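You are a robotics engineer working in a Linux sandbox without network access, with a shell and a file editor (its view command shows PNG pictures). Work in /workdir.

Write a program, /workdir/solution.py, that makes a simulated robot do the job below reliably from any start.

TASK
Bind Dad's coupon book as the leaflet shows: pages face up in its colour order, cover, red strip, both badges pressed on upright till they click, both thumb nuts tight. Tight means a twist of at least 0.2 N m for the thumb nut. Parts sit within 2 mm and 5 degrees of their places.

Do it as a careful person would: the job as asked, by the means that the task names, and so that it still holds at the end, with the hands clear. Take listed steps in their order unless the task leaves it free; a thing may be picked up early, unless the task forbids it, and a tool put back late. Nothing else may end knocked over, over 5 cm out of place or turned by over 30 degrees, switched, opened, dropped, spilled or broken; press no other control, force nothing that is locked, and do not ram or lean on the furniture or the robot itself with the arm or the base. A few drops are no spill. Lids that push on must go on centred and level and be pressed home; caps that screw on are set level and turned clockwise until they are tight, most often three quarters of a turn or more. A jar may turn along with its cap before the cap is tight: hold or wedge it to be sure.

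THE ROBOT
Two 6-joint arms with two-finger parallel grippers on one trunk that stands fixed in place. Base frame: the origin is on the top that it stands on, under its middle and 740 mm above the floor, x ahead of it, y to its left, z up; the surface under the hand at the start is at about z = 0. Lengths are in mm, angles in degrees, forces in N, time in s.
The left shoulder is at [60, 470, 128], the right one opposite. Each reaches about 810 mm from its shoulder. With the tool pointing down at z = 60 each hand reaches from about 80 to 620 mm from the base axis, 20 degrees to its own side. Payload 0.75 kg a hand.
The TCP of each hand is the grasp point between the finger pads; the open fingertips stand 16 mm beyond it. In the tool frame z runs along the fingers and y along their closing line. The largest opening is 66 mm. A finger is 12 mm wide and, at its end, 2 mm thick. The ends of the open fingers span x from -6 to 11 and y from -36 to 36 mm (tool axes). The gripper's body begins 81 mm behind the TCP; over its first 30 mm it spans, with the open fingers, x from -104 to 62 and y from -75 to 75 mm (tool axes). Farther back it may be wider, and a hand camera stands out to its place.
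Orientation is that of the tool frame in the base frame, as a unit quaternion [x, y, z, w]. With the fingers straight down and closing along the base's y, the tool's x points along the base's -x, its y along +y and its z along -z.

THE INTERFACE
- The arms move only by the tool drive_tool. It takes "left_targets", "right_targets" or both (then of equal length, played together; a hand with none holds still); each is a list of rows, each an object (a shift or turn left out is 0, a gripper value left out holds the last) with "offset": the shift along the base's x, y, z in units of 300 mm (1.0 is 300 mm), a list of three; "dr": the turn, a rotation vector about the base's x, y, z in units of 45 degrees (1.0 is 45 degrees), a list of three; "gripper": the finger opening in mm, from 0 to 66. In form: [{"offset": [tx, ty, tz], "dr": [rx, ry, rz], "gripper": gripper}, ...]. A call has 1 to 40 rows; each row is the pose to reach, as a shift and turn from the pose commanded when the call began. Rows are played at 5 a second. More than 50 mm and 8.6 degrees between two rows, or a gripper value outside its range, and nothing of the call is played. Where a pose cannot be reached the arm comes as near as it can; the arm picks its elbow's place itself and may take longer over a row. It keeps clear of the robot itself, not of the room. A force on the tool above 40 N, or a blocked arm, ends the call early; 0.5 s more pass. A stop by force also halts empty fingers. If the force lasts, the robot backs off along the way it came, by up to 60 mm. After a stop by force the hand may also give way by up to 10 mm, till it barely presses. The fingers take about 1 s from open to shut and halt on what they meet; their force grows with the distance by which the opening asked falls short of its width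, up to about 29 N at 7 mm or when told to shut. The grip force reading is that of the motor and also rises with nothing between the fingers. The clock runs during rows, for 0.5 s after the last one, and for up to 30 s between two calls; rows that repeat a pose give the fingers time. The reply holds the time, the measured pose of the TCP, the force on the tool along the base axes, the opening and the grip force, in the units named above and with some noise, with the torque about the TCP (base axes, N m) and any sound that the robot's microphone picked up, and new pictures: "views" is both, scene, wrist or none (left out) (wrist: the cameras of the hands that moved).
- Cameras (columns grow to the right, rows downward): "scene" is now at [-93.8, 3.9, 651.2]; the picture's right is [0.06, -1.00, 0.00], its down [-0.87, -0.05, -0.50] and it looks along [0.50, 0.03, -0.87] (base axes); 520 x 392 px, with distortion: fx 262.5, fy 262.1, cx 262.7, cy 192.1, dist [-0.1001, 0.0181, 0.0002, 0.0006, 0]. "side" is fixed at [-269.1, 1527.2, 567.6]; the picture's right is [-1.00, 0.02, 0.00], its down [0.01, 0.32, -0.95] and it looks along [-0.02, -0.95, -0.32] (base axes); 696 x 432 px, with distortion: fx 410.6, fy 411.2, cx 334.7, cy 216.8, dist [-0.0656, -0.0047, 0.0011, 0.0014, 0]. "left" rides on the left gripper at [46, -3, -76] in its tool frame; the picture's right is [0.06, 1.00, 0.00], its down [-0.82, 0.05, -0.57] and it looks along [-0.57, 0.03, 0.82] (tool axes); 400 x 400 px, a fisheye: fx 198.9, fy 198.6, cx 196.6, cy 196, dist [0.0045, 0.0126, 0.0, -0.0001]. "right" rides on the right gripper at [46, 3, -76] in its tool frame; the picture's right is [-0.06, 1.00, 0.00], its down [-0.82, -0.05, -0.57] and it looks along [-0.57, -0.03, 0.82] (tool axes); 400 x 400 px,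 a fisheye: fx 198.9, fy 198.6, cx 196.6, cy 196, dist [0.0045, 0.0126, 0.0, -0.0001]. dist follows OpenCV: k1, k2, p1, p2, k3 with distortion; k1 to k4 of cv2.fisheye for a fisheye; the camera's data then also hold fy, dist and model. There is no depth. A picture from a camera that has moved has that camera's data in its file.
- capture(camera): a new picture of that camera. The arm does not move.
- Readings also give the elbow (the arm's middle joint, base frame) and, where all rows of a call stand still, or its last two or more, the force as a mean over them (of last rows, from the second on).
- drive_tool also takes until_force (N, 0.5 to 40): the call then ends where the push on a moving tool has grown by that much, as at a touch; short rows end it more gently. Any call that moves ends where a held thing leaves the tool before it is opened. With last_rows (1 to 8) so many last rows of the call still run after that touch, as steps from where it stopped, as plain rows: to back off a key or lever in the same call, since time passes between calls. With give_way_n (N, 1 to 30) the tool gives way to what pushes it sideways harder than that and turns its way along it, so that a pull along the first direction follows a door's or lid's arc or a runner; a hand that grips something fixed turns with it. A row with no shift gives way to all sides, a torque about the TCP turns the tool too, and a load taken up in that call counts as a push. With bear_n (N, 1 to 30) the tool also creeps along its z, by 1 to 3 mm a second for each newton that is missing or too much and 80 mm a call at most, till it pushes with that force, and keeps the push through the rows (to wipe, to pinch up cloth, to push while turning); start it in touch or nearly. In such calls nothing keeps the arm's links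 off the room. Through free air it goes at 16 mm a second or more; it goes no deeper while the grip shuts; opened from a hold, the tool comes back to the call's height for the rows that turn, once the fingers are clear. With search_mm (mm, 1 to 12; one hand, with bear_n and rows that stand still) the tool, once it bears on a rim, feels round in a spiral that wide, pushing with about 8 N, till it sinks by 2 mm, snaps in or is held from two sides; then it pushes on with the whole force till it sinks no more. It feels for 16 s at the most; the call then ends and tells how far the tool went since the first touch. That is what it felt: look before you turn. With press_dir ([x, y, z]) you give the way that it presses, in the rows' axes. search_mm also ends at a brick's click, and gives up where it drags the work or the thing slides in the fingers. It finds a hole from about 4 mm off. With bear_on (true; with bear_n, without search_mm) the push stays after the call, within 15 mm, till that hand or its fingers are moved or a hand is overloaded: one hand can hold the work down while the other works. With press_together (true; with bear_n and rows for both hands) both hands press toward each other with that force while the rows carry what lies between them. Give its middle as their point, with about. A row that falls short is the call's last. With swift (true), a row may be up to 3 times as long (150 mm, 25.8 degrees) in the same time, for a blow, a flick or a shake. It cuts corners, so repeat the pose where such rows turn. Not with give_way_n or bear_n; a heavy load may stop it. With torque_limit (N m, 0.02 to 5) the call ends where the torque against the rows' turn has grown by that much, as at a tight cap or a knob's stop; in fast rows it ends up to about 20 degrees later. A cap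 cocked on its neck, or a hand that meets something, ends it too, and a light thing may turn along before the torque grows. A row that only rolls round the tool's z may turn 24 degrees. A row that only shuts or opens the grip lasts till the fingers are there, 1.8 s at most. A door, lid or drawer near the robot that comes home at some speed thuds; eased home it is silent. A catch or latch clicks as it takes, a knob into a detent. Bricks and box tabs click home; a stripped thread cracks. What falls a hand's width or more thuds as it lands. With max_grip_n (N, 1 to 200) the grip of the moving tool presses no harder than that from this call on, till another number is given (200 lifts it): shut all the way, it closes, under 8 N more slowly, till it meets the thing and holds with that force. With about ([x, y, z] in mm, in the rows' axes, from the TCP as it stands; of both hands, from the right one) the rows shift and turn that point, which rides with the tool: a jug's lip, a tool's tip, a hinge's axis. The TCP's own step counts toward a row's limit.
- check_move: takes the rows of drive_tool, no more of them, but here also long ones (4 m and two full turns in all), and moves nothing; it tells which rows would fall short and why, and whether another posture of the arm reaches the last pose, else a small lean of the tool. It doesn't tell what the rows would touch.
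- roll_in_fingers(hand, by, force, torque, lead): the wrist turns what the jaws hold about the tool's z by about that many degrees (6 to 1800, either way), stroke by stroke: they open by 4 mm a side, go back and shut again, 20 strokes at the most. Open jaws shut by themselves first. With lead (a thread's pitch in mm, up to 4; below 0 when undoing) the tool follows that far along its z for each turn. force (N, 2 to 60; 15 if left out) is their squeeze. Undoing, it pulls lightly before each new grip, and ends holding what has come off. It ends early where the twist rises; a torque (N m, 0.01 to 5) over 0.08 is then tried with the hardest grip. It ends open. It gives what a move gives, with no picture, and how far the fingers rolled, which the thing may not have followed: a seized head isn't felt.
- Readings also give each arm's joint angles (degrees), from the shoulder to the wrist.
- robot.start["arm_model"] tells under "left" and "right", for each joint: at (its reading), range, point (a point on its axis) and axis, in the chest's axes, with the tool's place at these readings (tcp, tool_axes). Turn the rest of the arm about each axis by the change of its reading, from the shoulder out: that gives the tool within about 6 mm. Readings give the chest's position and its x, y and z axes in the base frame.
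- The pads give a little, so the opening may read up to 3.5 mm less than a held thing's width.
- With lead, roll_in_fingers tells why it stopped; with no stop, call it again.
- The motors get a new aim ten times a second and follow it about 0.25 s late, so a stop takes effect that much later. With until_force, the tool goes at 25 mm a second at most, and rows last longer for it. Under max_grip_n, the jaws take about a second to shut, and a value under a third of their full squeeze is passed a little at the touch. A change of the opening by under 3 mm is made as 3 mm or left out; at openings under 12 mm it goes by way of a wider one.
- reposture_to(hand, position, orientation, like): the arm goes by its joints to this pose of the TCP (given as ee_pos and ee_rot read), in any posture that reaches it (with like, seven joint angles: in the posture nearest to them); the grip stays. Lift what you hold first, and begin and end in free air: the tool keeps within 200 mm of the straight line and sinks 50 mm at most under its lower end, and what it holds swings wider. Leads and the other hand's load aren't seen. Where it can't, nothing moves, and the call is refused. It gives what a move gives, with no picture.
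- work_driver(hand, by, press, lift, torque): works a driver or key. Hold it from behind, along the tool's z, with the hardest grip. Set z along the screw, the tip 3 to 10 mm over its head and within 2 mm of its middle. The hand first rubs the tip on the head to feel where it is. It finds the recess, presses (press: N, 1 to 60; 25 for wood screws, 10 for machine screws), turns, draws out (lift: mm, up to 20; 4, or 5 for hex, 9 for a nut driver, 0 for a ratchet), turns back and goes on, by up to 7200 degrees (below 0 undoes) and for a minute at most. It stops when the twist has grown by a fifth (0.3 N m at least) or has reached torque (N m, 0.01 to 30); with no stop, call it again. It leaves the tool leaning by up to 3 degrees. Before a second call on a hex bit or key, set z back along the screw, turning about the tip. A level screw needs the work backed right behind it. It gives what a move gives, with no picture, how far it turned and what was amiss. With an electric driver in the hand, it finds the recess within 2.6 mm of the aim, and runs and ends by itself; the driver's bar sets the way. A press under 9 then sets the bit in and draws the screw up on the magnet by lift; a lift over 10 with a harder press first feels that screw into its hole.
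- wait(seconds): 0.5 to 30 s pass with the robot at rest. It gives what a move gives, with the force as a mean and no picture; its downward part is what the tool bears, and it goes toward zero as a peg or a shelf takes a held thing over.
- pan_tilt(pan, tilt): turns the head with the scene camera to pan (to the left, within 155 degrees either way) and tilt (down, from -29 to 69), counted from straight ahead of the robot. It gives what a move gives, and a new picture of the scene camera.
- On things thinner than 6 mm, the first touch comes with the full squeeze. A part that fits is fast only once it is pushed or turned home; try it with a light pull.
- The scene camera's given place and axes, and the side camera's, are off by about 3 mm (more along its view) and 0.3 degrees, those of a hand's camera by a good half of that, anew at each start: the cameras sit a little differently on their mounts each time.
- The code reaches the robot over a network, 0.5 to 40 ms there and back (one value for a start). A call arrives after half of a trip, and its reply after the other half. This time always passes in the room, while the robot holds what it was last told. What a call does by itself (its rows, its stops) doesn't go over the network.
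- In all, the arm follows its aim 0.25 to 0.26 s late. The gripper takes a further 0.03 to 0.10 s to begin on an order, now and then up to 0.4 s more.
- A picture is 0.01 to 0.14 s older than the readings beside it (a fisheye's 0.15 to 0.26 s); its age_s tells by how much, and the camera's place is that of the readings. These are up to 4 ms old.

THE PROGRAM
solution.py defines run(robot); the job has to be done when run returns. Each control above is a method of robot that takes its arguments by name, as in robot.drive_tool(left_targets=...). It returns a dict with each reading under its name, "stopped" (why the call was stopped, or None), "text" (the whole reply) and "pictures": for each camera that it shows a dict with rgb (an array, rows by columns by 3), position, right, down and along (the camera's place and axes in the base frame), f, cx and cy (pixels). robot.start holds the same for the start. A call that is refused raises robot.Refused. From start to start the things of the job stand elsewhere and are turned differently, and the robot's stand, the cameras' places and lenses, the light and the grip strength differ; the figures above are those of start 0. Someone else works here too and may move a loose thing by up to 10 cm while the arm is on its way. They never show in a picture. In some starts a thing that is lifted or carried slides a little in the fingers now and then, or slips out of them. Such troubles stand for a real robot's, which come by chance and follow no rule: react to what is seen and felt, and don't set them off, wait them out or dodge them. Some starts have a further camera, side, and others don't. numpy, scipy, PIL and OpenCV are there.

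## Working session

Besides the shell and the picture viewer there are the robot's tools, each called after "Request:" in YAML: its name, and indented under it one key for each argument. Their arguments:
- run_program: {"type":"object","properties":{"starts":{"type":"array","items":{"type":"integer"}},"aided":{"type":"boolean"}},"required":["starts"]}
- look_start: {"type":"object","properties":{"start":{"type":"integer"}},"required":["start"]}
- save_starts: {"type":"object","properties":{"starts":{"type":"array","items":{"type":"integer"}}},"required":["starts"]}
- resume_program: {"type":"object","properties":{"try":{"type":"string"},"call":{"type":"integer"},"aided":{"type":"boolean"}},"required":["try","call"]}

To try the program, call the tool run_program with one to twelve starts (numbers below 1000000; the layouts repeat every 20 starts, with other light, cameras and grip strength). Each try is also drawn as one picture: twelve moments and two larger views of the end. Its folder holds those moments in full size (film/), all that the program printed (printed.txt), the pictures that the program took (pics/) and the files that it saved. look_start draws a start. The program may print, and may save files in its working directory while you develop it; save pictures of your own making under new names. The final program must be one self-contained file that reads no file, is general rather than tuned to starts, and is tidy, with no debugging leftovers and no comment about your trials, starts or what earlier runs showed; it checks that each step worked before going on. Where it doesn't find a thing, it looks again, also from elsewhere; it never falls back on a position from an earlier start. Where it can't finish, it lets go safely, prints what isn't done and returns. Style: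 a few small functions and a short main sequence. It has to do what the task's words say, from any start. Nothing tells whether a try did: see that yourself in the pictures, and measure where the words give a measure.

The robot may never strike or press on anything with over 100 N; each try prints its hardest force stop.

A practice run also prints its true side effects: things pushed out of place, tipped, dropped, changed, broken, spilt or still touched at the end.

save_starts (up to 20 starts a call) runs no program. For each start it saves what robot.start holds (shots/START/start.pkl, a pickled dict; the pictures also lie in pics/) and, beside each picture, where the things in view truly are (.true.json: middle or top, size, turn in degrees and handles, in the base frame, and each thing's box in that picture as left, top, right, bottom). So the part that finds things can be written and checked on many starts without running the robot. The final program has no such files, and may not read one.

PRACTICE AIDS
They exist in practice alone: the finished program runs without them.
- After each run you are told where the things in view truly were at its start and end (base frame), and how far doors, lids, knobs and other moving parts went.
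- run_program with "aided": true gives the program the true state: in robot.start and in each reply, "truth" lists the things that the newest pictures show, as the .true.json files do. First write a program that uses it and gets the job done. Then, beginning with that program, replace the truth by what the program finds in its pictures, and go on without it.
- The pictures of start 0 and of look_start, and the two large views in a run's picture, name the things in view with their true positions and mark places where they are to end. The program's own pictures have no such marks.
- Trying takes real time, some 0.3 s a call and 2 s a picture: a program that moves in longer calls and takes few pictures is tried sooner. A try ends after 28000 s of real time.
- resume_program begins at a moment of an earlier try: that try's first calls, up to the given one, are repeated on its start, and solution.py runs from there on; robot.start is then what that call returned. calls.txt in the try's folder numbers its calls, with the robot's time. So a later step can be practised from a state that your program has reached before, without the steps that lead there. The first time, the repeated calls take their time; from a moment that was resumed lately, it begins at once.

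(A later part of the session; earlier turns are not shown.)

View /workdir/v/a.png

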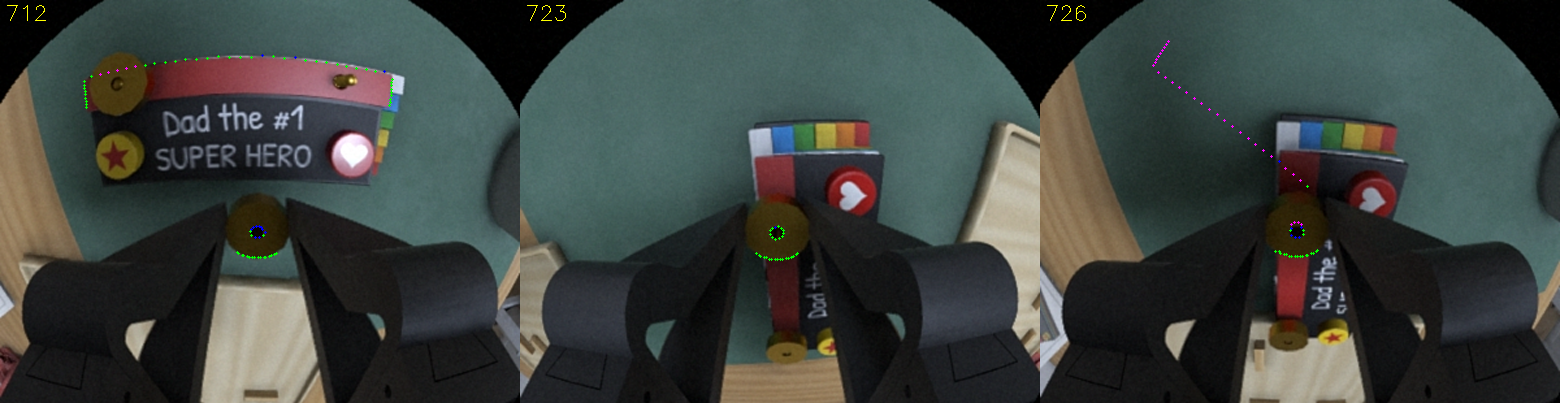

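```bash
cd /workdir && ls && wc -l src/*.py && cat src/p1.py src/p2.py
```

```text
dev
old
pics
runs
shots
solution.py
src
start0
v
  152 src/p1.py
  169 src/p2.py
  223 src/p3.py
  155 src/p4.py
  292 src/p5.py
  991 total
"""Bind the coupon book: six pages, cover, strip, two badges and two thumb nuts.

The head camera finds the flat parts. Each arm then works out its own errors from
hand-camera pictures of them, and measures every part again before, while and after
it handles it. Poses are 4x4 matrices in the base frame, in mm and degrees. A part's
pose is that of the middle of its top face, a hand's that of its fingertips, z up.
"""
from contextlib import suppress
from dataclasses import dataclass

import cv2
import numpy as np
from numpy.linalg import inv, norm
from scipy.spatial.transform import Rotation


class Trouble(Exception):
    """A step did not work."""


# ---------------------------------------------------------------- geometry

def pose(six):
    """Pose(s) from a shift and a rotation vector."""
    six = np.array(six, float)
    matrix = np.tile(np.eye(4), six.shape[:-1] + (1, 1))
    matrix[..., :3, :3] = Rotation.from_rotvec(six[..., 3:], degrees=True).as_matrix()
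    matrix[..., :3, 3] = six[..., :3]
    return matrix


def at(x=0, y=0, z=0, yaw=0):
    return pose([x, y, z, 0, 0, yaw])


def gap(to, start):
    """Shift and rotation vector that lead from one pose to another."""
    turn = Rotation.from_matrix((to @ inv(start))[..., :3, :3]).as_rotvec(degrees=True)
    return np.concatenate([to[..., :3, 3] - start[..., :3, 3], turn], -1)


def yaw_of(place):
    return np.degrees(np.arctan2(place[1, 0], place[0, 0]))


def level(place):
    return at(*place[:3, 3], yaw_of(place))


def carry(place, points):
    return np.asarray(points, float) @ place[:3, :3].T + place[:3, 3]


def unit(vectors):
    return vectors / norm(vectors, axis=-1, keepdims=True)


def adjust(errors, values, spread, scales):
    """Robust least squares, for values that are expected within spread of zero."""
    prior = np.asarray(spread, float) ** -2
    for scale in scales:
        now = errors(values)
        slope = np.array([errors(values + step) - now for step in np.eye(len(values)) / 1e3]) * 1e3
        weighted = slope / (1 + (now / scale) ** 2)
        values = values - np.linalg.solve(weighted @ slope.T + np.diag(prior),
                                          weighted @ now + prior * values)
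    return values


# ------------------------------------------------------------------- parts

def rectangle(length, width):
    return np.array([(-1, -1), (1, -1), (1, 1), (-1, 1)]) * (length / 2, width / 2)


def rosette(radii):
    """Polygon with corners at these distances from its middle, the first one along x."""
    angle = np.linspace(0, 2 * np.pi, len(radii), endpoint=False)
    return np.c_[np.cos(angle), np.sin(angle)] * np.array(radii)[:, None]


BADGE, NUT, BORE = rosette([11] * 36), rosette([12.8] * 36), rosette([2.8] * 12)
STAR = rosette([8, 3.3] * 5)
LOBE = np.array([(5.5, 1.5), (6, 3), (5.7, 4.8), (4.7, 6), (3.2, 6.7), (1.6, 6.6), (0, 5.6)])
HEART = np.vstack([(4.1, 0), LOBE, (-5.6, 0), LOBE[::-1] * (1, -1)])
PAGE_ORDER = "red", "orange", "yellow", "green", "blue", "white"
TABLE, TRAY, RACK, STUD_TOP, POST_TOP = 0, 6, 18, 33, 47
POSTS = (-45, 20), (45, 20)


@dataclass(eq=False)
class Part:
    name: str
    colour: str
    outline: np.ndarray
    thickness: float
    rest: float                 # height of what it is laid out on
    seat: np.ndarray            # its place in the book, whose spine is toward y and tabs toward x
    symmetry: float = 180       # the turn after which its shape repeats
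    mark: np.ndarray = None     # outline of the emblem or hole of a small part, upright along x
    tint: tuple = None          # how the mark differs from the face in red, green and blue
    place: np.ndarray = None    # where it was last seen
    clicked: bool = False

    @property
    def width(self):
        return np.ptp(self.outline[:, 1])

    @property
    def small(self):
        return self.mark is not None

    def corners(self, margin=0):
        flat = self.outline + margin * np.sign(self.outline)
        return carry(self.place, np.pad(flat, ((0, 0), (0, 1))))


def make_parts():
    board = Part("back board", "black", rectangle(152, 58), 8, TABLE, at(6, 0, 8))
    leaves = [Part(colour + " page", colour, rectangle(140, 58), 3, RACK, at(z=11 + 3 * index))
              for index, colour in enumerate(PAGE_ORDER)]
    leaves += [Part("cover", "black", rectangle(140, 58), 3, RACK, at(z=29)),
               Part("strip", "red", rectangle(140, 16), 5, RACK, at(0, 20, 34))]
    badges = [Part("star badge", "yellow", BADGE, 9, TRAY, at(-54, -12, 38, 90), 72, STAR, (1, -1, 0)),
              Part("heart badge", "red", BADGE, 9, TRAY, at(54, -12, 38, 90), 360, HEART, (0, 1, 0))]
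    nuts = [Part(name, "brass", NUT, 14, TRAY, at(*post, 48), 1, BORE, (-1, 0, 0))
            for name, post in zip(("first thumb nut", "second thumb nut"), POSTS)]
    return board, leaves, badges, nuts


class Book:
    """The parts that are in place, and those that are not yet."""

    def __init__(self, parts):
        self.bound, self.loose = [], parts
        self.site = at(235, np.mean([part.place[1, 3] for part in parts if not part.small]) / 4, 0, 180)

    @property
    def sheets(self):
        return [part for part in self.bound if not part.small]

    def under(self, part):
        return next(sheet for sheet in self.sheets if sheet.seat[2, 3] == part.seat[2, 3] - part.thickness)

    def seat(self, part, sheet=None):
        """Where a part belongs, going by where a sheet, or else the top one, was last seen."""
        if not self.bound:
            return self.site @ part.seat
        sheet = sheet or self.sheets[-1]
        return level(sheet.place) @ inv(sheet.seat) @ part.seat


# ------------------------------------------------------------------ vision

# log(red / green), log(blue / green) and log(brightness) of things, plain and with sheen
COLOURS = {
    "red": [(1.05, 0.03, 4.2), (0.84, 0, 4.4), (0.5, 0.05, 4.85)],
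    "orange": [(0.47, -0.78, 4.6), (0.42, -0.58, 4.95)],
    "yellow": [(0.11, -0.95, 4.7), (0.1, -0.58, 5.2)],
    "green": [(-0.55, -0.6, 4.5), (-0.36, -0.38, 4.9)],
    "blue": [(-0.62, 0.4, 4.8), (-0.4, 0.33, 5.1)],
    "white": [(-0.02, 0.06, 4.9), (-0.02, 0.06, 5.25)],
    "black": [(-0.02, 0.08, 3.8), (0, 0.1, 4.3)],
    "brass": [(0.23, -0.82, 4.1), (0.17, -0.77, 4.9)],
    "mat": [(-0.25, -0.07, 4.35), (-0.18, -0.05, 4.85)],
    "wood": [(0.12, -0.22, 4.2), (0.08, -0.14, 4.9), (0.25, -0.36, 4.7)],
}
LOOK_ALIKES = {"brass": ["yellow", "orange"], "yellow": ["brass"], "orange": ["brass"], "black": ["white"]}


def likeness(rgb, colour):
    """From 1 where pixels clearly have this colour to -1 where they clearly have another."""
    log = np.log(np.maximum(rgb, 0) + 10)
    tone = np.stack([log[..., 0] - log[..., 1], log[..., 2] - log[..., 1], log.mean(-1)], -1)
    own, other = (np.min([norm((tone - sample) * (1, 1, 0.3), axis=-1)
                          for name in names for sample in COLOURS[name]], 0)
                  for names in ([colour], set(COLOURS) - {colour, *LOOK_ALIKES.get(colour, [])}))
    return np.clip(3 * (other - own) / (other + own), -1, 1)


@dataclass
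class View:
    """A picture, the pose of its camera, and which of its pixels show the room."""
    picture: dict
    camera: np.ndarray
    clear: np.ndarray
    joints: np.ndarray = None

    def pixels(self, points):
        return project(self.picture, carry(inv(self.camera), points))

    def sample(self, pixels):
        u, v = np.moveaxis(pixels.astype(np.float32), -1, 0)
        return (cv2.remap(self.picture["rgb"].astype(np.float32), u, v, cv2.INTER_CUBIC),
                cv2.remap(self.clear, u, v, cv2.INTER_NEAREST))

    def hide(self, corners):
        cv2.fillConvexPoly(self.clear, cv2.convexHull(self.pixels(corners).round().astype(np.int32)), 0)


def project(picture, points):
    """Pixels of points that are given in the camera's frame."""
    off_axis, k = norm(points[..., :2], axis=-1, keepdims=True) + 1e-9, picture["dist"]
    r = np.arctan2(off_axis, points[..., 2:])
    if picture["model"] != "fisheye":
        r = np.tan(r)
    bent = points[..., :2] / off_axis * (r + k[0] * r ** 3 + k[1] * r ** 5)
    return bent * (picture["f"], picture["fy"]) + (picture["cx"], picture["cy"])


def camera_of(picture):
    axes = np.array([picture["right"], picture["down"], picture["along"]]).T
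    return pose([*picture["position"], *Rotation.from_matrix(axes).as_rotvec(degrees=True)])


def grid(reach, step):
    """Points that cover a square or rectangle round the origin, as rows and columns."""
    x, y = np.meshgrid(*(np.arange(-n, n + 1) * step for n in np.broadcast_to(reach, 2) // step))
    return np.stack([x, y, 0 * x], -1)


def stencil(polygon, yaw, reach, step):
    """How much of each cell of a grid a turned polygon covers."""
    cells = 2 * (reach // step) + 1
    fine = np.zeros((cells * 5,) * 2, np.float32)
    corners = polygon @ at(yaw=yaw)[:2, :2].T * 5 / step + len(fine) // 2
    cv2.fillPoly(fine, [corners.round().astype(np.int32)], 1)
    return cv2.resize(fine, (cells, cells), interpolation=cv2.INTER_AREA)


def spot(view, part, near, reach):
    """The score (1 at best) and rough pose of what looks most like the part near a pose."""
    step, half = (1, 18) if part.small else (2, 90)
    points, inner = grid(np.add(reach, half), step), slice(half // step, -half // step)
    rgb, clear = view.sample(view.pixels(carry(near, points)))
    colour = (likeness(rgb, part.colour) * clear).astype(np.float32)
    if part.small:
        shade = (np.log(rgb[10:-10, 10:-10].clip(0) + 10) @ part.tint).astype(np.float32)
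    matches = []
    for yaw in np.arange(-part.symmetry / 2, part.symmetry / 2, 12 if part.small else 3):
        inside = stencil(part.outline, yaw, half, step)
        outside = cv2.dilate(inside, np.ones((7, 7))) - inside
        scores = cv2.matchTemplate(colour, inside / inside.sum() - outside / outside.sum(), cv2.TM_CCORR) / 2
        if part.small:
            mark = stencil(part.mark, yaw, half - 10, step)
            shape = cv2.matchTemplate(shade, mark, cv2.TM_CCOEFF_NORMED)
            strength = cv2.matchTemplate(shade, mark, cv2.TM_CCOEFF) / mark.sum()
            scores = (scores + np.minimum(shape, 6 * strength) * clear[inner, inner]) / 2
        _, score, _, (column, row) = cv2.minMaxLoc(scores)
        matches.append((score, *points[inner, inner][row, column], yaw))
    score, *where = max(matches)
    return score, near @ at(*where)


def rim(polygon):
    """Points along a polygon, equally many on each side, and its outward direction at each."""
    points, outward, count = [], [], 120 // len(polygon)
    for start, side in zip(polygon, np.roll(polygon, -1, 0) - polygon):
        shares = np.linspace(0, 1, min(count, int(norm(side) / 2) + 1) + 2)[1:-1]
        points += [(*(start + side * share), 0) for share in shares]
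        outward += [(side[1], -side[0], 0)] * len(shares)
    return np.array(points), unit(np.array(outward))


class Edges:
    """Where the edges of a thing truly run, looked for across the expected ones by reach pixels.

    A good edge is sharp, is no thin printed line, and is where the thing's colour ends.
    """

    def __init__(self, view, place, points, outward, colour, reach):
        pixels = view.pixels(carry(place, points))
        along = unit(view.pixels(carry(place, points + np.cross(outward, (0, 0, 0.1)))) - pixels)
        across, steps = along[:, ::-1] * (1, -1), np.arange(-reach - 5, reach + 5, 0.25)
        path = pixels[:, None] + across[:, None] * steps[:, None]
        rgb, clear = zip(*(view.sample(path + along[:, None] * side) for side in (-1, 0, 1)))
        rgb, clear = np.mean(rgb, 0), np.all(clear, 0)
        sharp = norm(fall(rgb, 3, 3), axis=2)
        lasting = np.minimum(norm(fall(rgb, 10, 10), axis=2), norm(fall(rgb, 5, 8 + reach), axis=2))
        like = likeness(rgb, colour)
        merit = (np.tanh(np.minimum(sharp, lasting) / 30)
                 + 0.4 * np.minimum(fall(like, 5, 5), fall(like, 5, 8 + reach)))
        before, after = np.roll(sharp, 1, 1), np.roll(sharp, -1, 1)
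        peaks = (sharp > np.maximum(before, after)) & (merit > 0.3) & (abs(steps) <= reach) & clear
        exact = np.where(peaks, steps + (after - before) / (2 * sharp - before - after).clip(1e-6) / 8, 100)
        found = exact[np.arange(len(points)), (100 * peaks + merit - 0.7 * (steps / reach) ** 2).argmax(1)]
        shown = clear[:, abs(steps) <= 3].all(1)
        self.view, self.points, self.across = view, points[shown], across[shown]
        self.pixels = (pixels + across * found[:, None])[shown]

    def misses(self, place):
        """By how many pixels the edges of the thing at this place miss those that were found."""
        return ((self.view.pixels(carry(place, self.points)) - self.pixels) * self.across).sum(1)


def fall(rows, behind, ahead):
    return np.roll(rows, behind, 1) - np.roll(rows, -ahead, 1)


def trace(view, part, place, reach):
    """The part's edges that show crisply: its mark, and its rim where the side below is hidden."""
    points, outward = rim(part.outline)
    far = (((inv(place) @ view.camera)[:3, 3] - points) * outward).sum(1) < 0
    edges = [(points[far], outward[far])] + ([rim(part.mark[::-1])] if part.small else [])
    return Edges(view, place, *np.concatenate(edges, 1), part.colour, reach)


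def refine(view, part, guess, spread):
    """Fit the part's edges to the picture. Gives the share of them that fit, and the pose."""
    fits = []
    for reaches in (4, 3, 2), (12, 8, 4, 2):
        change = np.zeros(6)
        for reach in reaches:
            edges = trace(view, part, guess @ pose(change), reach)
            change = adjust(lambda six: edges.misses(guess @ pose(six)),
                            change, spread, (reach / 2, reach / 4, reach / 6))
        place = guess @ pose(change)
        fits.append(((abs(edges.misses(place)) < 1).sum() / max(len(edges.points), 30), place))
    return max(fits, key=lambda fit: fit[0])
```

```bash
cd /workdir && cat src/p3.py src/p4.py
```

```text
# -------------------------------------------------------------------- arms

REAL_JOINTS = [0, 1, 3, 4, 5, 6]
TIPS = pose([0, 0, 16, 0, 180, 0])                    # the hand's frame in the tool's
DRAG = np.array([0.11, 0.7, 0.5, 0.18, 0.2, 0.2])     # how far friction holds each joint back
RUN_UP = np.array([1.2, -1.8, -1.6, 2, 2, 2])         # the joints' way into an exact stop
FINGER = np.array([(-13, -2, -1), (3, -2, -1), (-13, 4, -1), (-26, 22, 51),
                   (-33, 60, 71), (28, -2, 66), (28, 0, 91), (28, 60, 91)])
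# Likely size of an arm's errors: its stand, its joints' zeros, their sag, its camera's mount
ERROR_SPREAD = np.array([[6, 6, 6, 0.5, 0.5, 0.5], [3] * 6, [0.05, 0.3, 0.3, 0.05, 0.2, 0.05],
                         [2, 2, 3, 0.35, 0.25, 0.25]])
CRUISE, REACH = 70, (170, 550)
STIFFNESS = 0.8     # N for each mm by which the hand is held off its aim


class Arm:
    """One arm with its gripper and camera, and a model of where they truly are."""

    def __init__(self, robot, hand):
        self.robot, self.hand, self.side = robot, hand, 1 if hand == "left" else -1
        model, chest = robot.start["arm_model"][hand], np.array(robot.start["chest position"])
        self.zero, self.range, points, axes = (np.array(model[key], float)[REAL_JOINTS]
                                               for key in ("at", "range", "point", "axis"))
        self.shoulder = points[1] + chest
        self.rest = at(*self.shoulder[:2], 214) @ at(240)
        self.twists = np.zeros((6, 4, 4))
        self.twists[:, :3, :3] = np.cross(np.eye(3), unit(axes)[:, None])
        self.twists[:, :3, 3] = np.cross(points + chest, unit(axes))
        turn = Rotation.from_matrix(np.transpose(model["tool_axes"]))
        self.home = pose([*(model["tcp"] + chest), *turn.as_rotvec(degrees=True)]) @ TIPS
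        self.errors, self.drag, self.lead = np.zeros((4, 6)), np.zeros(6), np.zeros(6)
        self.read(robot.start)
        self.goal, self.aim = self.joints, level(self.place) @ inv(TIPS)
        self.mount = inv(self.place) @ camera_of(robot.start["pictures"][hand])
        self.held = None        # pose of the part in the fingers, in the hand's frame
        self.clicks, self.other = 0, None

    def nominal(self, joints):
        """The hand's pose as the robot reads it."""
        place = np.eye(4)
        for twist, angle in zip(self.twists, np.radians(joints - self.zero).T[..., None, None]):
            place = place @ (np.eye(4) + np.sin(angle) * twist + (1 - np.cos(angle)) * twist @ twist)
        return place @ self.home

    def actual(self, joints):
        """The hand's pose with the arm's errors."""
        stand, zeros, sag, _ = self.errors
        return pose(stand) @ self.nominal(joints + zeros + sag * (80 - joints[..., 2:3]) / 40)

    def solve(self, target, joints, model):
        """The joint angles near the given ones that bring the hand to a pose, or None."""
        for _ in range(30):
            error = gap(target, model(joints + np.eye(7, 6, -1) / 1e3))
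            if abs(error[0]).max() < 1e-3:
                return joints
            step = np.linalg.lstsq((error[0] - error[1:]).T * 1e3, error[0], rcond=None)[0]
            joints = joints + step * min(1, 15 / abs(step).max())
        return None

    def posture(self, place):
        """Rough joint angles for a pose with the fingers down."""
        x, y, _ = place[:3, 3] - self.shoulder
        swing = np.degrees(np.arctan2(-self.side * y, x))
        return np.array([swing, 10, 80, 0, 90, (swing + self.side * yaw_of(place) + 180) % 360 - 180])

    def joints_for(self, place):
        joints = self.solve(place, self.posture(place), self.actual)
        if joints is None or np.any(joints != joints.clip(*(self.range + (4, -4)).T)):
            raise Trouble(f"{place[:3, 3].round()} is out of the {self.hand} arm's reach")
        return joints

    def wrist(self, place):
        """How far anticlockwise of its middle the wrist is at a pose."""
        return self.side * self.posture(place)[5]

    def handiest(self, place):
        """A pose or its half turn, whichever needs less roll of the wrist."""
        return place @ at(yaw=180 * (abs(self.wrist(place)) > 90))

    def read(self, reply):
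        self.reply, self.opening = reply, reply[self.hand + "_opening"]
        turn = Rotation.from_quat(reply[self.hand + "_ee_rot"]).as_rotvec(degrees=True)
        coarse = np.array(reply[self.hand + "_joint angles"])[REAL_JOINTS]
        fine = self.solve(pose([*reply[self.hand + "_ee_pos"], *turn]) @ TIPS, coarse, self.nominal)
        self.joints = coarse if fine is None else fine

    @property
    def place(self):
        return self.actual(self.joints)

    @property
    def push(self):
        return self.reply[self.hand + "_ft_force"][2]

    @property
    def torque(self):
        return self.reply[self.hand + "_torque"][2]

    def camera(self, joints):
        return self.actual(joints) @ self.mount @ pose(self.errors[3])

    def look(self):
        """Take a picture, with the fingers and the lens's rim masked out."""
        self.play([self.goal], views="wrist")
        picture = self.reply["pictures"][self.hand]
        view = View(picture, self.camera(self.joints), np.zeros(picture["rgb"].shape[:2], np.uint8),
                    self.joints)
        cv2.circle(view.clear, (round(picture["cx"]), round(picture["cy"])), 214, 1, -1)
        for side in (1, -1):
            view.hide(carry(self.place, (FINGER + (0, self.opening / 2, 0)) * (1, side, 1)))
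        return view

    def look_from(self, place):
        """Take a picture with open fingers from a pose, or from as near to it as the arm reaches."""
        out = (place[:3, 3] - self.shoulder)[:2]
        self.travel(at(*unit(out) * np.clip(norm(out), *REACH) - out) @ place, gripper=66)
        return self.look()

    def play(self, path, gripper=None, moving=True, **options):
        """Take the joints along a path, aiming ahead of each by its drag and by its lead."""
        for first in range(0, len(path), 40):
            start, rows = self.aim, []
            for joints in path[first:first + 40]:
                self.drag = np.clip(self.drag + 2 * moving * (joints - self.goal), -DRAG, DRAG)
                self.goal, self.aim = joints, self.nominal(joints + self.drag + self.lead) @ inv(TIPS)
                step = gap(self.aim, start)
                rows.append({"offset": list(step[:3] / 300), "dr": list(step[3:] / 45)})
            if gripper is not None:
                rows[0]["gripper"] = gripper
            self.read(self.robot.drive_tool(**{self.hand + "_targets": rows}, **options))
            self.clicks += any(word in str(self.reply.get("heard")) for word in ("snap", "click"))
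            if stop := self.reply["stopped"]:
                self.goal, self.aim = self.joints, self.nominal(self.joints) @ inv(TIPS)
                if "torque_limit" in options and "torque" in stop:
                    return
                raise Trouble(stop)

    def learn(self, share):
        """Allow for this share of the last miss in the moves to come."""
        miss = share * (self.goal - self.joints)
        self.goal, self.lead = self.goal - miss, self.lead + miss

    def line(self, start, target, stride):
        """Joint angles along a straight way of the hand, with the wrist kept in its range."""
        origin, end = self.actual(start)[:3, 3], self.joints_for(target)
        tenths = self.actual(np.linspace(start, end, 11))
        swing = max(*abs(end - start), *norm(gap(tenths[1:], tenths[:-1])[:, 3:], axis=1) * 10)
        count = int(max(norm(target[:3, 3] - origin) / stride, swing / 7)) + 1
        path = []
        for share in np.arange(1, count + 1) / count:
            joints = start + share * (end - start)
            place = self.actual(joints)
            place[:3, 3] = origin + share * (target[:3, 3] - origin)
            path.append(self.solve(place, joints, self.actual))
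        return path

    def move(self, *targets, stride=22, **options):
        path = [self.goal]
        for target in targets:
            path += self.line(path[-1], target, stride)
        self.play(path[1:] + path[-1:], **options)

    def rise(self, height, stride=4, **options):
        """Go straight up, or down if the height is below zero."""
        self.move(at(z=height) @ self.actual(self.goal), stride=stride, **options)

    def travel(self, target, **options):
        """Go to a pose by a way that is above everything on the table."""
        ends = [at(z=CRUISE - place[2, 3]) @ place
                for place in (self.actual(self.goal), target) if place[2, 3] < CRUISE]
        self.move(*ends, target, **options)
        self.learn(0.5)

    def settle(self, target, within):
        """Stop exactly at a pose. Joints that stick make no small steps, so each try has a run-up."""
        self.move(target)
        joints = self.goal
        for attempt in range(12):
            self.play([joints + RUN_UP * share
                       for share in (0.5, 1, 1, 0.6, 0.35, 0.2, 0.1, 0.04, 0, 0, 0)])
            x, y, z, *turn = gap(target, self.place)
            note("   settle", np.array([x, y, z, *turn]))
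            if norm([x, y, z / 5, turn[2] * 0.8]) < within * (1 + attempt / 8):
                return
            self.learn(0.4 if attempt else 0.8)
        raise Trouble(f"the {self.hand} hand does not come to rest where it should")

    def sink(self, height):
        """Go straight down to a height, or until something holds the hand up."""
        lags = []
        while (way := self.place[2, 3] - height) > 1.5:
            lags.append(gap(self.place, self.actual(self.goal))[2])
            note("   sink", way, lags[-1], self.push)
            if lags[-1] > lags[0] + 4.5:
                return
            self.rise(-min(way, 14), 3)

    def bear(self, force):
        """Press straight down with a force, by aiming beyond the touch the way that the joints give."""
        depth = (force - self.push) / STIFFNESS
        heights = self.actual(self.joints + np.eye(7, 6, -1) / 1e3)[:, 2, 3]
        slope = (heights[1:] - heights[0]) * 1e3
        end = self.goal - depth * slope / (slope @ slope)
        self.play(np.linspace(self.goal, end, int(abs(depth) / 4) + 2), moving=False)
        note("   bear", force, self.reply[self.hand + "_ft_force"], self.place[:3, 3])

    def roll(self, angle, stride, **options):
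        """Turn the wrist clockwise."""
        end = self.goal - (0, 0, 0, 0, 0, self.side * angle)
        self.play([*np.linspace(self.goal, end, int(abs(angle) / stride) + 2), end], **options)

    def grip(self, opening):
        self.play([self.goal] * 4, gripper=min(opening, 66))

    @property
    def parked(self):
        return norm(gap(self.place, self.rest)[:3]) < 40

    def park(self):
        if not self.parked:
            self.travel(self.rest)


# ----------------------------------------------------------- finding things

LYING = np.array([5, 5, 1, 0.3, 0.3, 10])       # leeway of a pose that is being refined
UNSURE = np.array([20, 20, 20, 6, 6, 10])
LEVEL = np.array([20, 20, 10, 0.3, 0.3, 10])
TABLE_MIDDLE, TABLE_REACH = (310, 0), (180, 560)
PADS = np.array([(x, y, 0) for x in (-6, -4, -2) for y in (-33, 33)])


def calibrate(arm, views, parts):
    """Fit the arm's errors so that its views agree on the parts and on the open fingertips."""
    sightings = []
    for view in views:
        for index, part in enumerate(parts):
            if norm(part.place[:2, 3] - view.camera[:2, 3]) < 240:
                share, place = refine(view, part, spot(view, part, part.place, 70)[1], UNSURE)
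                if share > 0.7:
                    sightings.append((trace(view, part, place, 2), index))
        sightings.append((Edges(view, arm.actual(view.joints), PADS, unit(PADS * (0, -1, 0)), "black", 12), None))

    def errors(values):
        arm.errors = values[:24].reshape(4, 6)
        places = [part.place @ at(*shift) for part, shift in zip(parts, values[24:].reshape(-1, 4))]
        for view in views:
            view.camera = arm.camera(view.joints)
        return np.concatenate([edges.misses(arm.actual(edges.view.joints) if index is None else places[index])
                               for edges, index in sightings])

    spread = np.r_[ERROR_SPREAD.ravel(), (8, 8, 0.1, 3) * len(parts)]
    values = adjust(errors, 0 * spread, spread, (30, 20, 10, 5, 3, 2, 1, 1, 0.5, 0.5))
    fitting = abs(errors(values)) < 1
    note("cal", arm.hand, len(sightings), len(fitting), fitting.mean(), arm.errors.ravel())
    return fitting.sum() > 600 and fitting.mean() > 0.6


def tour(arm, parts):
    """Views of the arm's side of the table and of its middle, with the hand turned every way."""
    side = arm.side
    x, y = np.mean([part.place[:2, 3] for part in parts if part.place[1, 3] * side > 0], 0)
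    for place in (at(x, y, 190), at(x, y, 100, 80 * side), at(260, 60 * side, 150, 70 * side),
                  at(280, 0, 120), at(300, 60 * side, 130, -90 * side),
                  at(x - 30, y - 50 * side, 140, -175 * side), at(x, y, 100, -80 * side)):
        yield arm.look_from(place)


def head_view(robot):
    picture = robot.pan_tilt(pan=0, tilt=62)["pictures"]["scene"]
    return View(picture, camera_of(picture), np.ones(picture["rgb"].shape[:2], np.uint8))


def contrast(view, place):
    """How much print shows round a place."""
    return view.sample(view.pixels(carry(place, grid((30, 6), 1))))[0].std((0, 1)).sum()


def overview(view, parts):
    """Find the parts roughly. Of the two black ones, the cover is that with the print."""
    board, cover = (part for part in parts if part.colour == "black")
    for order in parts, parts[1:] + parts[:1]:
        view.clear[:] = 1
        for part in order:
            score, place = spot(view, part, at(*TABLE_MIDDLE, part.rest + part.thickness), TABLE_REACH)
            part.place = at(*place[:3, 3]) if part.small else place
            view.hide(part.corners(8))
            note("scene", part.name, score, part.place)
        if contrast(view, cover.place) > contrast(view, board.place):
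            return


def survey(arms, parts):
    """Find the parts, and let each arm learn its errors from the sheets."""
    sheets = [part for part in parts if not part.small]
    for arm in arms:
        arm.park()
    for arm in arms:
        for _ in range(3):
            overview(head_view(arm.robot), parts)
            learnt = calibrate(arm, list(tour(arm, sheets[1:])), sheets)
            arm.errors *= learnt
            arm.park()
            if learnt:
                break
        else:
            raise Trouble(f"the {arm.hand} hand's camera does not show the parts")


def sight(view, part, reach, spread):
    """Look for a part near its last place. If it shows clearly, note its place."""
    score, rough = spot(view, part, part.place, reach)
    share, place = refine(view, part, rough, spread)
    note("  see", part.name, score, share, place, gap(place, part.place))
    if seen := score > 0.15 and share > 0.6:
        part.place = place
    return seen


def right_way_round(views, part):
    """Of a sheet's pose and its half turn, that with the posts at the spine or the print below it."""
    def evidence(view, place):
        if part.name == "back board":
            tips = np.vstack([grid(2, 1) + (*post, POST_TOP - 3) for post in POSTS])
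            rgb, clear = view.sample(view.pixels(carry(place @ inv(part.seat), tips)))
            return ((likeness(rgb, "brass") + 1) * clear).mean()
        return contrast(view, place @ at(0, -17 - part.seat[1, 3]))

    note("  facing", [[round(float(evidence(view, place)), 2) for view in views] for place in (part.place, part.place @ at(yaw=180))])
    return max(part.place, part.place @ at(yaw=180), key=lambda place: sum(evidence(view, place) for view in views))


def measure(arm, part):
    """Measure a part's pose in two views that cross. Tells whether it was near its last place."""
    spread, sightings = LEVEL if part.small else UNSURE, []
    for yaw, shift in (90, 35), (0, 10), (45, 25), (135, 0):
        part.place = level(part.place)
        view = arm.look_from(arm.handiest(part.place @ at(yaw=yaw)) @ at(shift, 0, 55))
        if sight(view, part, 60, spread):
            sightings = sightings[-1:] + [trace(view, part, part.place, 2)]
        if len(sightings) == 2:
            def misses(six):
                return np.concatenate([edges.misses(part.place @ pose(six)) for edges in sightings])
            change = adjust(misses, np.zeros(6), spread, (10, 5, 2, 1, 0.5))
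            note(" measured", part.name, np.mean(abs(misses(change)) < 1), (part.place @ pose(change))[:3, 3], yaw_of(part.place @ pose(change)), (part.place @ pose(change))[2, :2] * 57.3)
            if np.mean(abs(misses(change)) < 1) > 0.6:
                part.place = part.place @ pose(change)
                if np.ptp(part.corners()[:, 2]) < 4:
                    part.place = level(part.place)
                if not part.small:
                    part.place = right_way_round([edges.view for edges in sightings], part)
                return True
    return False


def locate(arm, part, book):
    """Measure a part. If it has moved, look for it from higher up and with the head camera."""
    height = part.seat[2, 3] if part in book.bound else TRAY + part.thickness
    last = at(*part.place[:2, 3], height)
    others = book.loose if part in book.bound else book.loose + book.bound
    ruled_out = [other.corners(5) for other in others if other is not part]
    for attempt in range(6):
        if measure(arm, part):
            return
        if attempt % 2:
            arm.park()
            view, near, reach = head_view(arm.robot), at(*TABLE_MIDDLE, height), np.add(TABLE_REACH, 60)
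        else:
            view, near, reach = arm.look_from(arm.handiest(last @ at(z=170, yaw=30 * attempt))), last, 140
        for corners in ruled_out * (attempt != 2):
            view.hide(corners)
        score, part.place = spot(view, part, near, reach)
        note("SEARCH", part.name, score, part.place)
        ruled_out.append(part.corners())
    part.place = last
    raise Trouble(f"the {part.name} is not to be seen")
```

```bash
cd /workdir && cat src/p5.py; cat dev/hook.py; cat dev/ed.py; cat dev/build.sh
```

```text
# ---------------------------------------------------------------- handling

SHEET_IN_HAND = np.array([5, 2, 3, 2, 6, 2])
DISC_IN_HAND = np.array([0.1, 2, 5, 0.3, 0.3, 3])
STACKED = LYING * (1, 1, 0.3, 1, 1, 1)
NUDGES = np.vstack([(0, 0), rosette([0.6] * 3), -rosette([1] * 3), rosette([1.4] * 5)])
RESTING, TOUCHING = 3, 11       # N, as read with the joints' friction
SNUG, TIGHT = 0.12, 0.36        # N m, with room for the wrist's friction over the 0.2 that is asked
WRIST_END = 165


def close_on(arm, part, hand, depth):
    """Grip a part this far below its top, after a last look at where it is."""
    arm.move(hand @ at(z=10), gripper=min(66, part.width + 14))
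    before = part.place
    if not sight(arm.look(), part, 10, LYING) or norm(gap(part.place, before)[:2]) > 8:
        raise Trouble(f"the {part.name} has moved")
    arm.settle(at(*gap(part.place, before)[:2], 8) @ hand, 1.2)
    arm.sink(part.place[2, 3] - depth)
    if arm.push > TOUCHING:
        arm.bear(RESTING)
    arm.held = inv(arm.place) @ part.place
    arm.grip(0)
    note(" gripped", part.name, arm.opening, arm.held)
    if not holds(arm, part):
        raise Trouble(f"the fingers missed the {part.name}")


def holds(arm, part):
    return abs(arm.opening + 1.5 - part.width) < 3


def check_grip(arm, part, spread=None):
    """See how a part sits in the fingers. Gives the view, with the part masked out."""
    view = arm.look()
    if spread is None:
        spread = DISC_IN_HAND if part.small else SHEET_IN_HAND
    share, place = refine(view, part, arm.place @ arm.held, spread)
    note("  held", part.name, share, inv(arm.place) @ place)
    if share > 0.5:
        arm.held = inv(arm.place) @ place
    if arm.opening < 5:
        raise Trouble(f"the {part.name} has slipped out")
    part.place = arm.place @ arm.held
    view.hide(part.corners(1))
    return view


def pick(arm, part):
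    on_rack = abs(part.corners()[:, 2] - part.thickness - RACK).max() < 2.2
    close_on(arm, part, arm.handiest(part.place), 9 if on_rack and not part.small else 6)
    if part.small:
        check_grip(arm, part, LYING)
    arm.rise(25, 6)


def release(arm, part):
    part.place, arm.held = arm.place @ arm.held, None
    arm.grip(part.width + 10)
    arm.rise(30, 6)


def lay(arm, part, place):
    """Set a held part down on the table or a tray."""
    arm.travel(at(z=15) @ place @ inv(arm.held))
    check_grip(arm, part)
    arm.move(at(z=-1) @ place @ inv(arm.held), stride=3)
    release(arm, part)


def sight_seat(arm, part, book):
    """Look past the held part at the book, from across it. Gives the part's seat."""
    top, base = book.sheets[-1], book.under(part)
    arm.travel(arm.handiest(book.seat(top) @ inv(top.seat) @ at(z=66, yaw=90)) @ at(30))
    view = check_grip(arm, part)
    if not sight(view, top, 20, STACKED):
        raise Trouble("the book has moved")
    if base is not top:
        view.hide(top.corners(3))
        share, base.place = refine(view, base, book.seat(base), STACKED)
        note("  base", share, gap(base.place, book.seat(base)))
    return book.seat(part, base)


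def thread(arm, part, book, tip):
    """Lower the held part until the posts or the stud, which end at this height, have entered it."""
    for nudge in NUDGES:
        seat = sight_seat(arm, part, book)
        if part.colour == "brass":
            seat, arm.held = arm.handiest(seat), at(*arm.held[:3, 3])
        perched = seat @ at(*nudge, tip + part.thickness - part.seat[2, 3])
        hand = perched @ inv(arm.held)
        arm.move(at(z=13) @ hand)
        arm.settle(at(z=1.5) @ hand, 0.5)
        arm.sink(hand[2, 3] - 7.5)
        check_grip(arm, part)
        _, _, height, _, _, yaw = gap(part.place, perched)
        note(" PROBE", part.name, gap(part.place, perched))
        if height < max(-5, seat[2, 3] - perched[2, 3] + 2) and abs(yaw) < 3:
            return
        arm.rise(20)
    raise Trouble(f"the {part.name} does not go on")


def press(arm, place, force):
    """Press on a place with the shut fingers. Tells whether it clicked."""
    place, clicks = arm.handiest(level(place)), arm.clicks
    arm.travel(place @ at(z=20), gripper=0)
    arm.settle(place @ at(z=6), 1.2)
    arm.sink(place[2, 3])
    arm.bear(force)
    arm.bear(RESTING)
    arm.rise(30, 6)
    return arm.clicks > clicks


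# ------------------------------------------------------------------- steps

def lay_board(arm, board, book):
    """Lay the back board where both hands reach it."""
    lay(arm, board, book.seat(board))
    locate(arm, board, book)


def add_leaf(arm, leaf, book):
    """Thread a leaf and let it go just over the stack. If it hangs on the posts, press it down."""
    thread(arm, leaf, book, POST_TOP)
    arm.sink(book.sheets[-1].place[2, 3] + 1.5)
    release(arm, leaf)
    for _ in range(3):
        leaf.place = book.seat(leaf)
        locate(arm, leaf, book)
        if seated(leaf, book) or norm(gap(leaf.place, book.seat(leaf))[:2]) > 7:
            return
        press(arm, leaf.place @ inv(leaf.seat) @ at(0, 18, leaf.seat[2, 3]), TOUCHING)


def add_badge(arm, badge, book):
    """Set a badge upright on its stud, and press it on."""
    clicks = arm.clicks
    thread(arm, badge, book, STUD_TOP)
    for force in 17, 23, 28:
        if arm.clicks == clicks:
            arm.bear(force)
    badge.clicked = arm.clicks > clicks
    note(" PRESSED", badge.clicked, arm.place @ arm.held)
    arm.bear(RESTING)
    release(arm, badge)
    locate(arm, badge, book)


def click_home(arm, badge, book):
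    """Press on a badge that has not clicked yet."""
    for force in 28, 32, 35:
        badge.clicked = badge.clicked or press(arm, badge.place, force)
    if not badge.clicked:
        raise Trouble(f"the {badge.name} does not click")


def add_nut(arm, nut, book):
    """Set a nut on its post and start it on the thread."""
    thread(arm, nut, book, POST_TOP)
    arm.sink(book.sheets[-1].place[2, 3] + 3)
    arm.roll(WRIST_END + arm.wrist(arm.place), 15)
    arm.bear(RESTING)
    release(arm, nut)
    locate(arm, nut, book)


def take_nut(arm, nut, wrist):
    """Grip a nut on its post with the wrist this far anticlockwise."""
    hand = at(*nut.place[:3, 3])
    close_on(arm, nut, hand @ at(yaw=wrist - arm.wrist(hand)), 7)


def spin(arm, nut):
    """Give a nut one stroke of the wrist, pressing the book down. Tells whether it has met the strip."""
    take_nut(arm, nut, WRIST_END)
    arm.bear(TOUCHING)
    arm.roll(2 * WRIST_END, 15, torque_limit=SNUG)
    snug, height = arm.reply["stopped"], nut.place[2, 3]
    note("  rolled", arm.place[:3, 3], arm.reply[arm.hand + "_ft_force"], arm.torque, arm.joints[5])
    arm.bear(RESTING)
    release(arm, nut)
    nut.place = at(*nut.place[:2, 3], height - 0.6 * (not snug))
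    return snug


def steady(arm, badge, away):
    """Hold the book down by a badge, with the hand leaning away from the other one."""
    x, y = 1.2 * away + (0, arm.side)
    lean = at(yaw=np.degrees(np.arctan2(y, x))) @ pose([0, 0, 0, 0, 42, 0])
    arm.move(*(at(*badge.place[:3, 3]) @ lean @ at(z=back) for back in (120, 35)))
    arm.learn(0.7)
    if not sight(arm.look(), badge, 25, LEVEL * (1, 1, 1, 5, 5, 1)):
        raise Trouble("the book has moved")
    arm.move(at(z=7) @ at(*badge.place[:3, 3]) @ lean, stride=5, gripper=0)
    arm.sink(badge.place[2, 3] - 15)
    arm.bear(TOUCHING)
    note("  steadied", gap(arm.place, badge.place), arm.joints)


def twist(arm, nut, badge):
    """Twist a nut while the other hand holds the book by the far badge. Tells whether it got tight."""
    x, y = away = unit(gap(badge.place, nut.place)[:2])
    facing = arm.wrist(at(*nut.place[:3, 3], np.degrees(np.arctan2(-y, -x))))
    take_nut(arm, nut, np.clip(facing + 35, 80 - WRIST_END, WRIST_END))
    try:
        steady(arm.other, badge, away)
        torques = []
        while len(torques) < 16 and sum(torque > TIGHT for torque in torques) < 2:
            arm.roll(5, 3)
            torques.append(arm.torque)
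        note("  twisted", torques)
        arm.grip(nut.width + 10)
    finally:
        arm.other.move(*(at(z=12) @ arm.other.place @ at(z=back) for back in (0, 100)), stride=10)
        arm.other.park()
    release(arm, nut)
    return torques[-1] > TIGHT


def tighten(arm, nut, book):
    """Spin a nut down onto the strip, then twist it tight."""
    badge = next(part for part in book.bound if part.small and part.seat[0, 3] * nut.seat[0, 3] < 0)
    for _ in range(14):
        if spin(arm, nut):
            locate(arm, badge, book)
            if twist(arm, nut, badge):
                return
    raise Trouble(f"the {nut.name} does not get tight")


def seated(part, book):
    """Whether a part lies on its posts or stud; a nut has 4 mm of thread still to go."""
    seat = book.seat(part)
    x, y, _, _, _, yaw = gap(part.place, seat)
    note(" SEATED?", part.name, gap(part.place, seat))
    yaw = (yaw + part.symmetry / 2) % part.symmetry - part.symmetry / 2
    return norm([x, y]) < 7 and abs(yaw) < 5 and (part.corners()[:, 2] - seat[2, 3]).max() < (7 if part.colour == "brass" else 2.2)


def let_go(arm, part, origin):
    """After trouble, lay back what the hand holds in the air, and get clear."""
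    with suppress(Trouble):
        if arm.held is not None and holds(arm, part) and (arm.place @ arm.held)[2, 3] - part.thickness > 42:
            lay(arm, part, origin)
    if arm.held is not None:
        release(arm, part)


def fit(arms, part, book, add, fasten):
    """Add a part to the book, see that it sits in its place, and fasten it."""
    for attempt in range(5):
        arm, origin = min(arms, key=lambda arm: norm(arm.shoulder - part.place[:3, 3])), part.place
        note("=====", part.name, arm.hand, arm.reply["clock"])
        try:
            arm.other.park()
            if book.bound and (attempt or arm.parked):
                locate(arm, book.sheets[-1], book)
            locate(arm, part, book)
            if not seated(part, book):
                origin = part.place
                pick(arm, part)
                add(arm, part, book)
            if seated(part, book):
                return fasten and fasten(arm, part, book)
        except Trouble as trouble:
            print(f"{part.name}: {trouble}")
            let_go(arm, part, origin)
    raise Trouble(f"the {part.name} does not get into its place")


def run(robot):
    left, right = arms = Arm(robot, "left"), Arm(robot, "right")
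    left.other, right.other = right, left
    board, leaves, badges, nuts = make_parts()
    loose = [board, *leaves, *badges, *nuts]
    try:
        survey(arms, loose)
        book = Book(loose)
        for parts, add, fasten in (([board], lay_board, None), (leaves, add_leaf, None),
                                   (badges, add_badge, click_home), (nuts, add_nut, tighten)):
            for part in parts:
                checkpoint(arms, book)
                fit(arms, part, book, add, fasten)
                book.bound.append(loose.pop(0))
        print("The book is bound.")
    except (Trouble, robot.Refused) as trouble:
        print(f"Not done: {', '.join(part.name for part in loose)} ({trouble}).")
    for arm in arms:
        arm.park()


import pickle, traceback
np.set_printoptions(precision=2, suppress=True, linewidth=200)
LOG = []; NOTES = []; CHECK = {}; KNOWN = ['', 'clock', 'chest position', 'chest axes', 'head pan, tilt', 'truth', 'pictures', 'text', 'stopped', 'stops so far']
def note(*a):
    NOTES.append(' '.join(str(x) for x in [len(LOG), *[gap(x, np.eye(4)) if getattr(x, "shape", 0) == (4, 4) else round(float(x), 2) if isinstance(x, (float, np.floating)) else x for x in a]]))
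_print = print
def print(*a): note('PRINT', *a); _print(*[str(x)[:110] for x in a])
def checkpoint(arms, book):
    L = lambda a: None if a is None else np.round(a, 6).tolist()
    CHECK[len(book.bound)] = dict(call=len(LOG), bound=len(book.bound), site=L(book.site), places=[L(p.place) for p in book.bound + book.loose],
        arms=[{k: L(getattr(a, k)) for k in ('errors', 'mount', 'drag', 'lead', 'goal', 'aim')} for a in arms])
    note('CHECKPOINT', len(book.bound))
FITS = []; _refine = refine
def refine(view, part, guess, spread):
    out = _refine(view, part, guess, spread)
    FITS.append((len(LOG), dict(picture=view.picture, camera=view.camera.copy(), clear=np.packbits(view.clear), joints=view.joints), part.name, guess, spread, out)); return out
class Spy:
    def __init__(s, robot): s.robot, s.start, s.Refused = robot, robot.start, robot.Refused
    def __getattr__(s, name):
        def call(**kw):
            r = getattr(s.robot, name)(**kw); LOG.append((name, kw, r))
            if r['stopped']: note('STOPPED', r['stopped'])
            for l in r['text'].split('\n'):
                if l.split(':')[0] not in KNOWN and not l.startswith(('left_', 'right_', 'stopped')) and 'picture' not in l and 'joints allow' not in l: note('TEXT', l[:300])
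            return r
        return call
_run = run
def run(robot):
    try: _run(Spy(robot))
    except Exception: note(traceback.format_exc()); _print(traceback.format_exc()[-400:])
    finally:
        pickle.dump((robot.start, LOG, FITS), open('log.pkl', 'wb')); pickle.dump(CHECK, open('check.pkl', 'wb')); open('notes.txt', 'w').write('\n'.join(NOTES) + '\n')
import re
def sub(p,*pairs):
    p='/workdir/src/'+p+'.py'; s=open(p).read()
    for a,b in zip(pairs[::2],pairs[1::2]):
        assert s.count(a)==1,(p,a,s.count(a)); s=s.replace(a,b)
    open(p,'w').write(s)
def put(p,name,text):
    "replace a def (top level or method) by text"
    p='/workdir/src/'+p+'.py'; s=open(p).read()
    m=re.search(r'^( *)def '+name+r'\(.*?\n(?=\n+(?!\1 )(?: *\S|\Z)|\Z)',s,re.S|re.M); assert m,name
    open(p,'w').write(s[:m.start()]+text.strip('\n')+'\n'+s[m.end():] if text else s[:m.start()]+s[m.end():].lstrip('\n'))
#!/bin/bash
# usage: build.sh [extra dev files]  -> solution.py
cd /workdir; cat src/p?.py > dev/core.py; cat dev/core.py "$@" > solution.py
```

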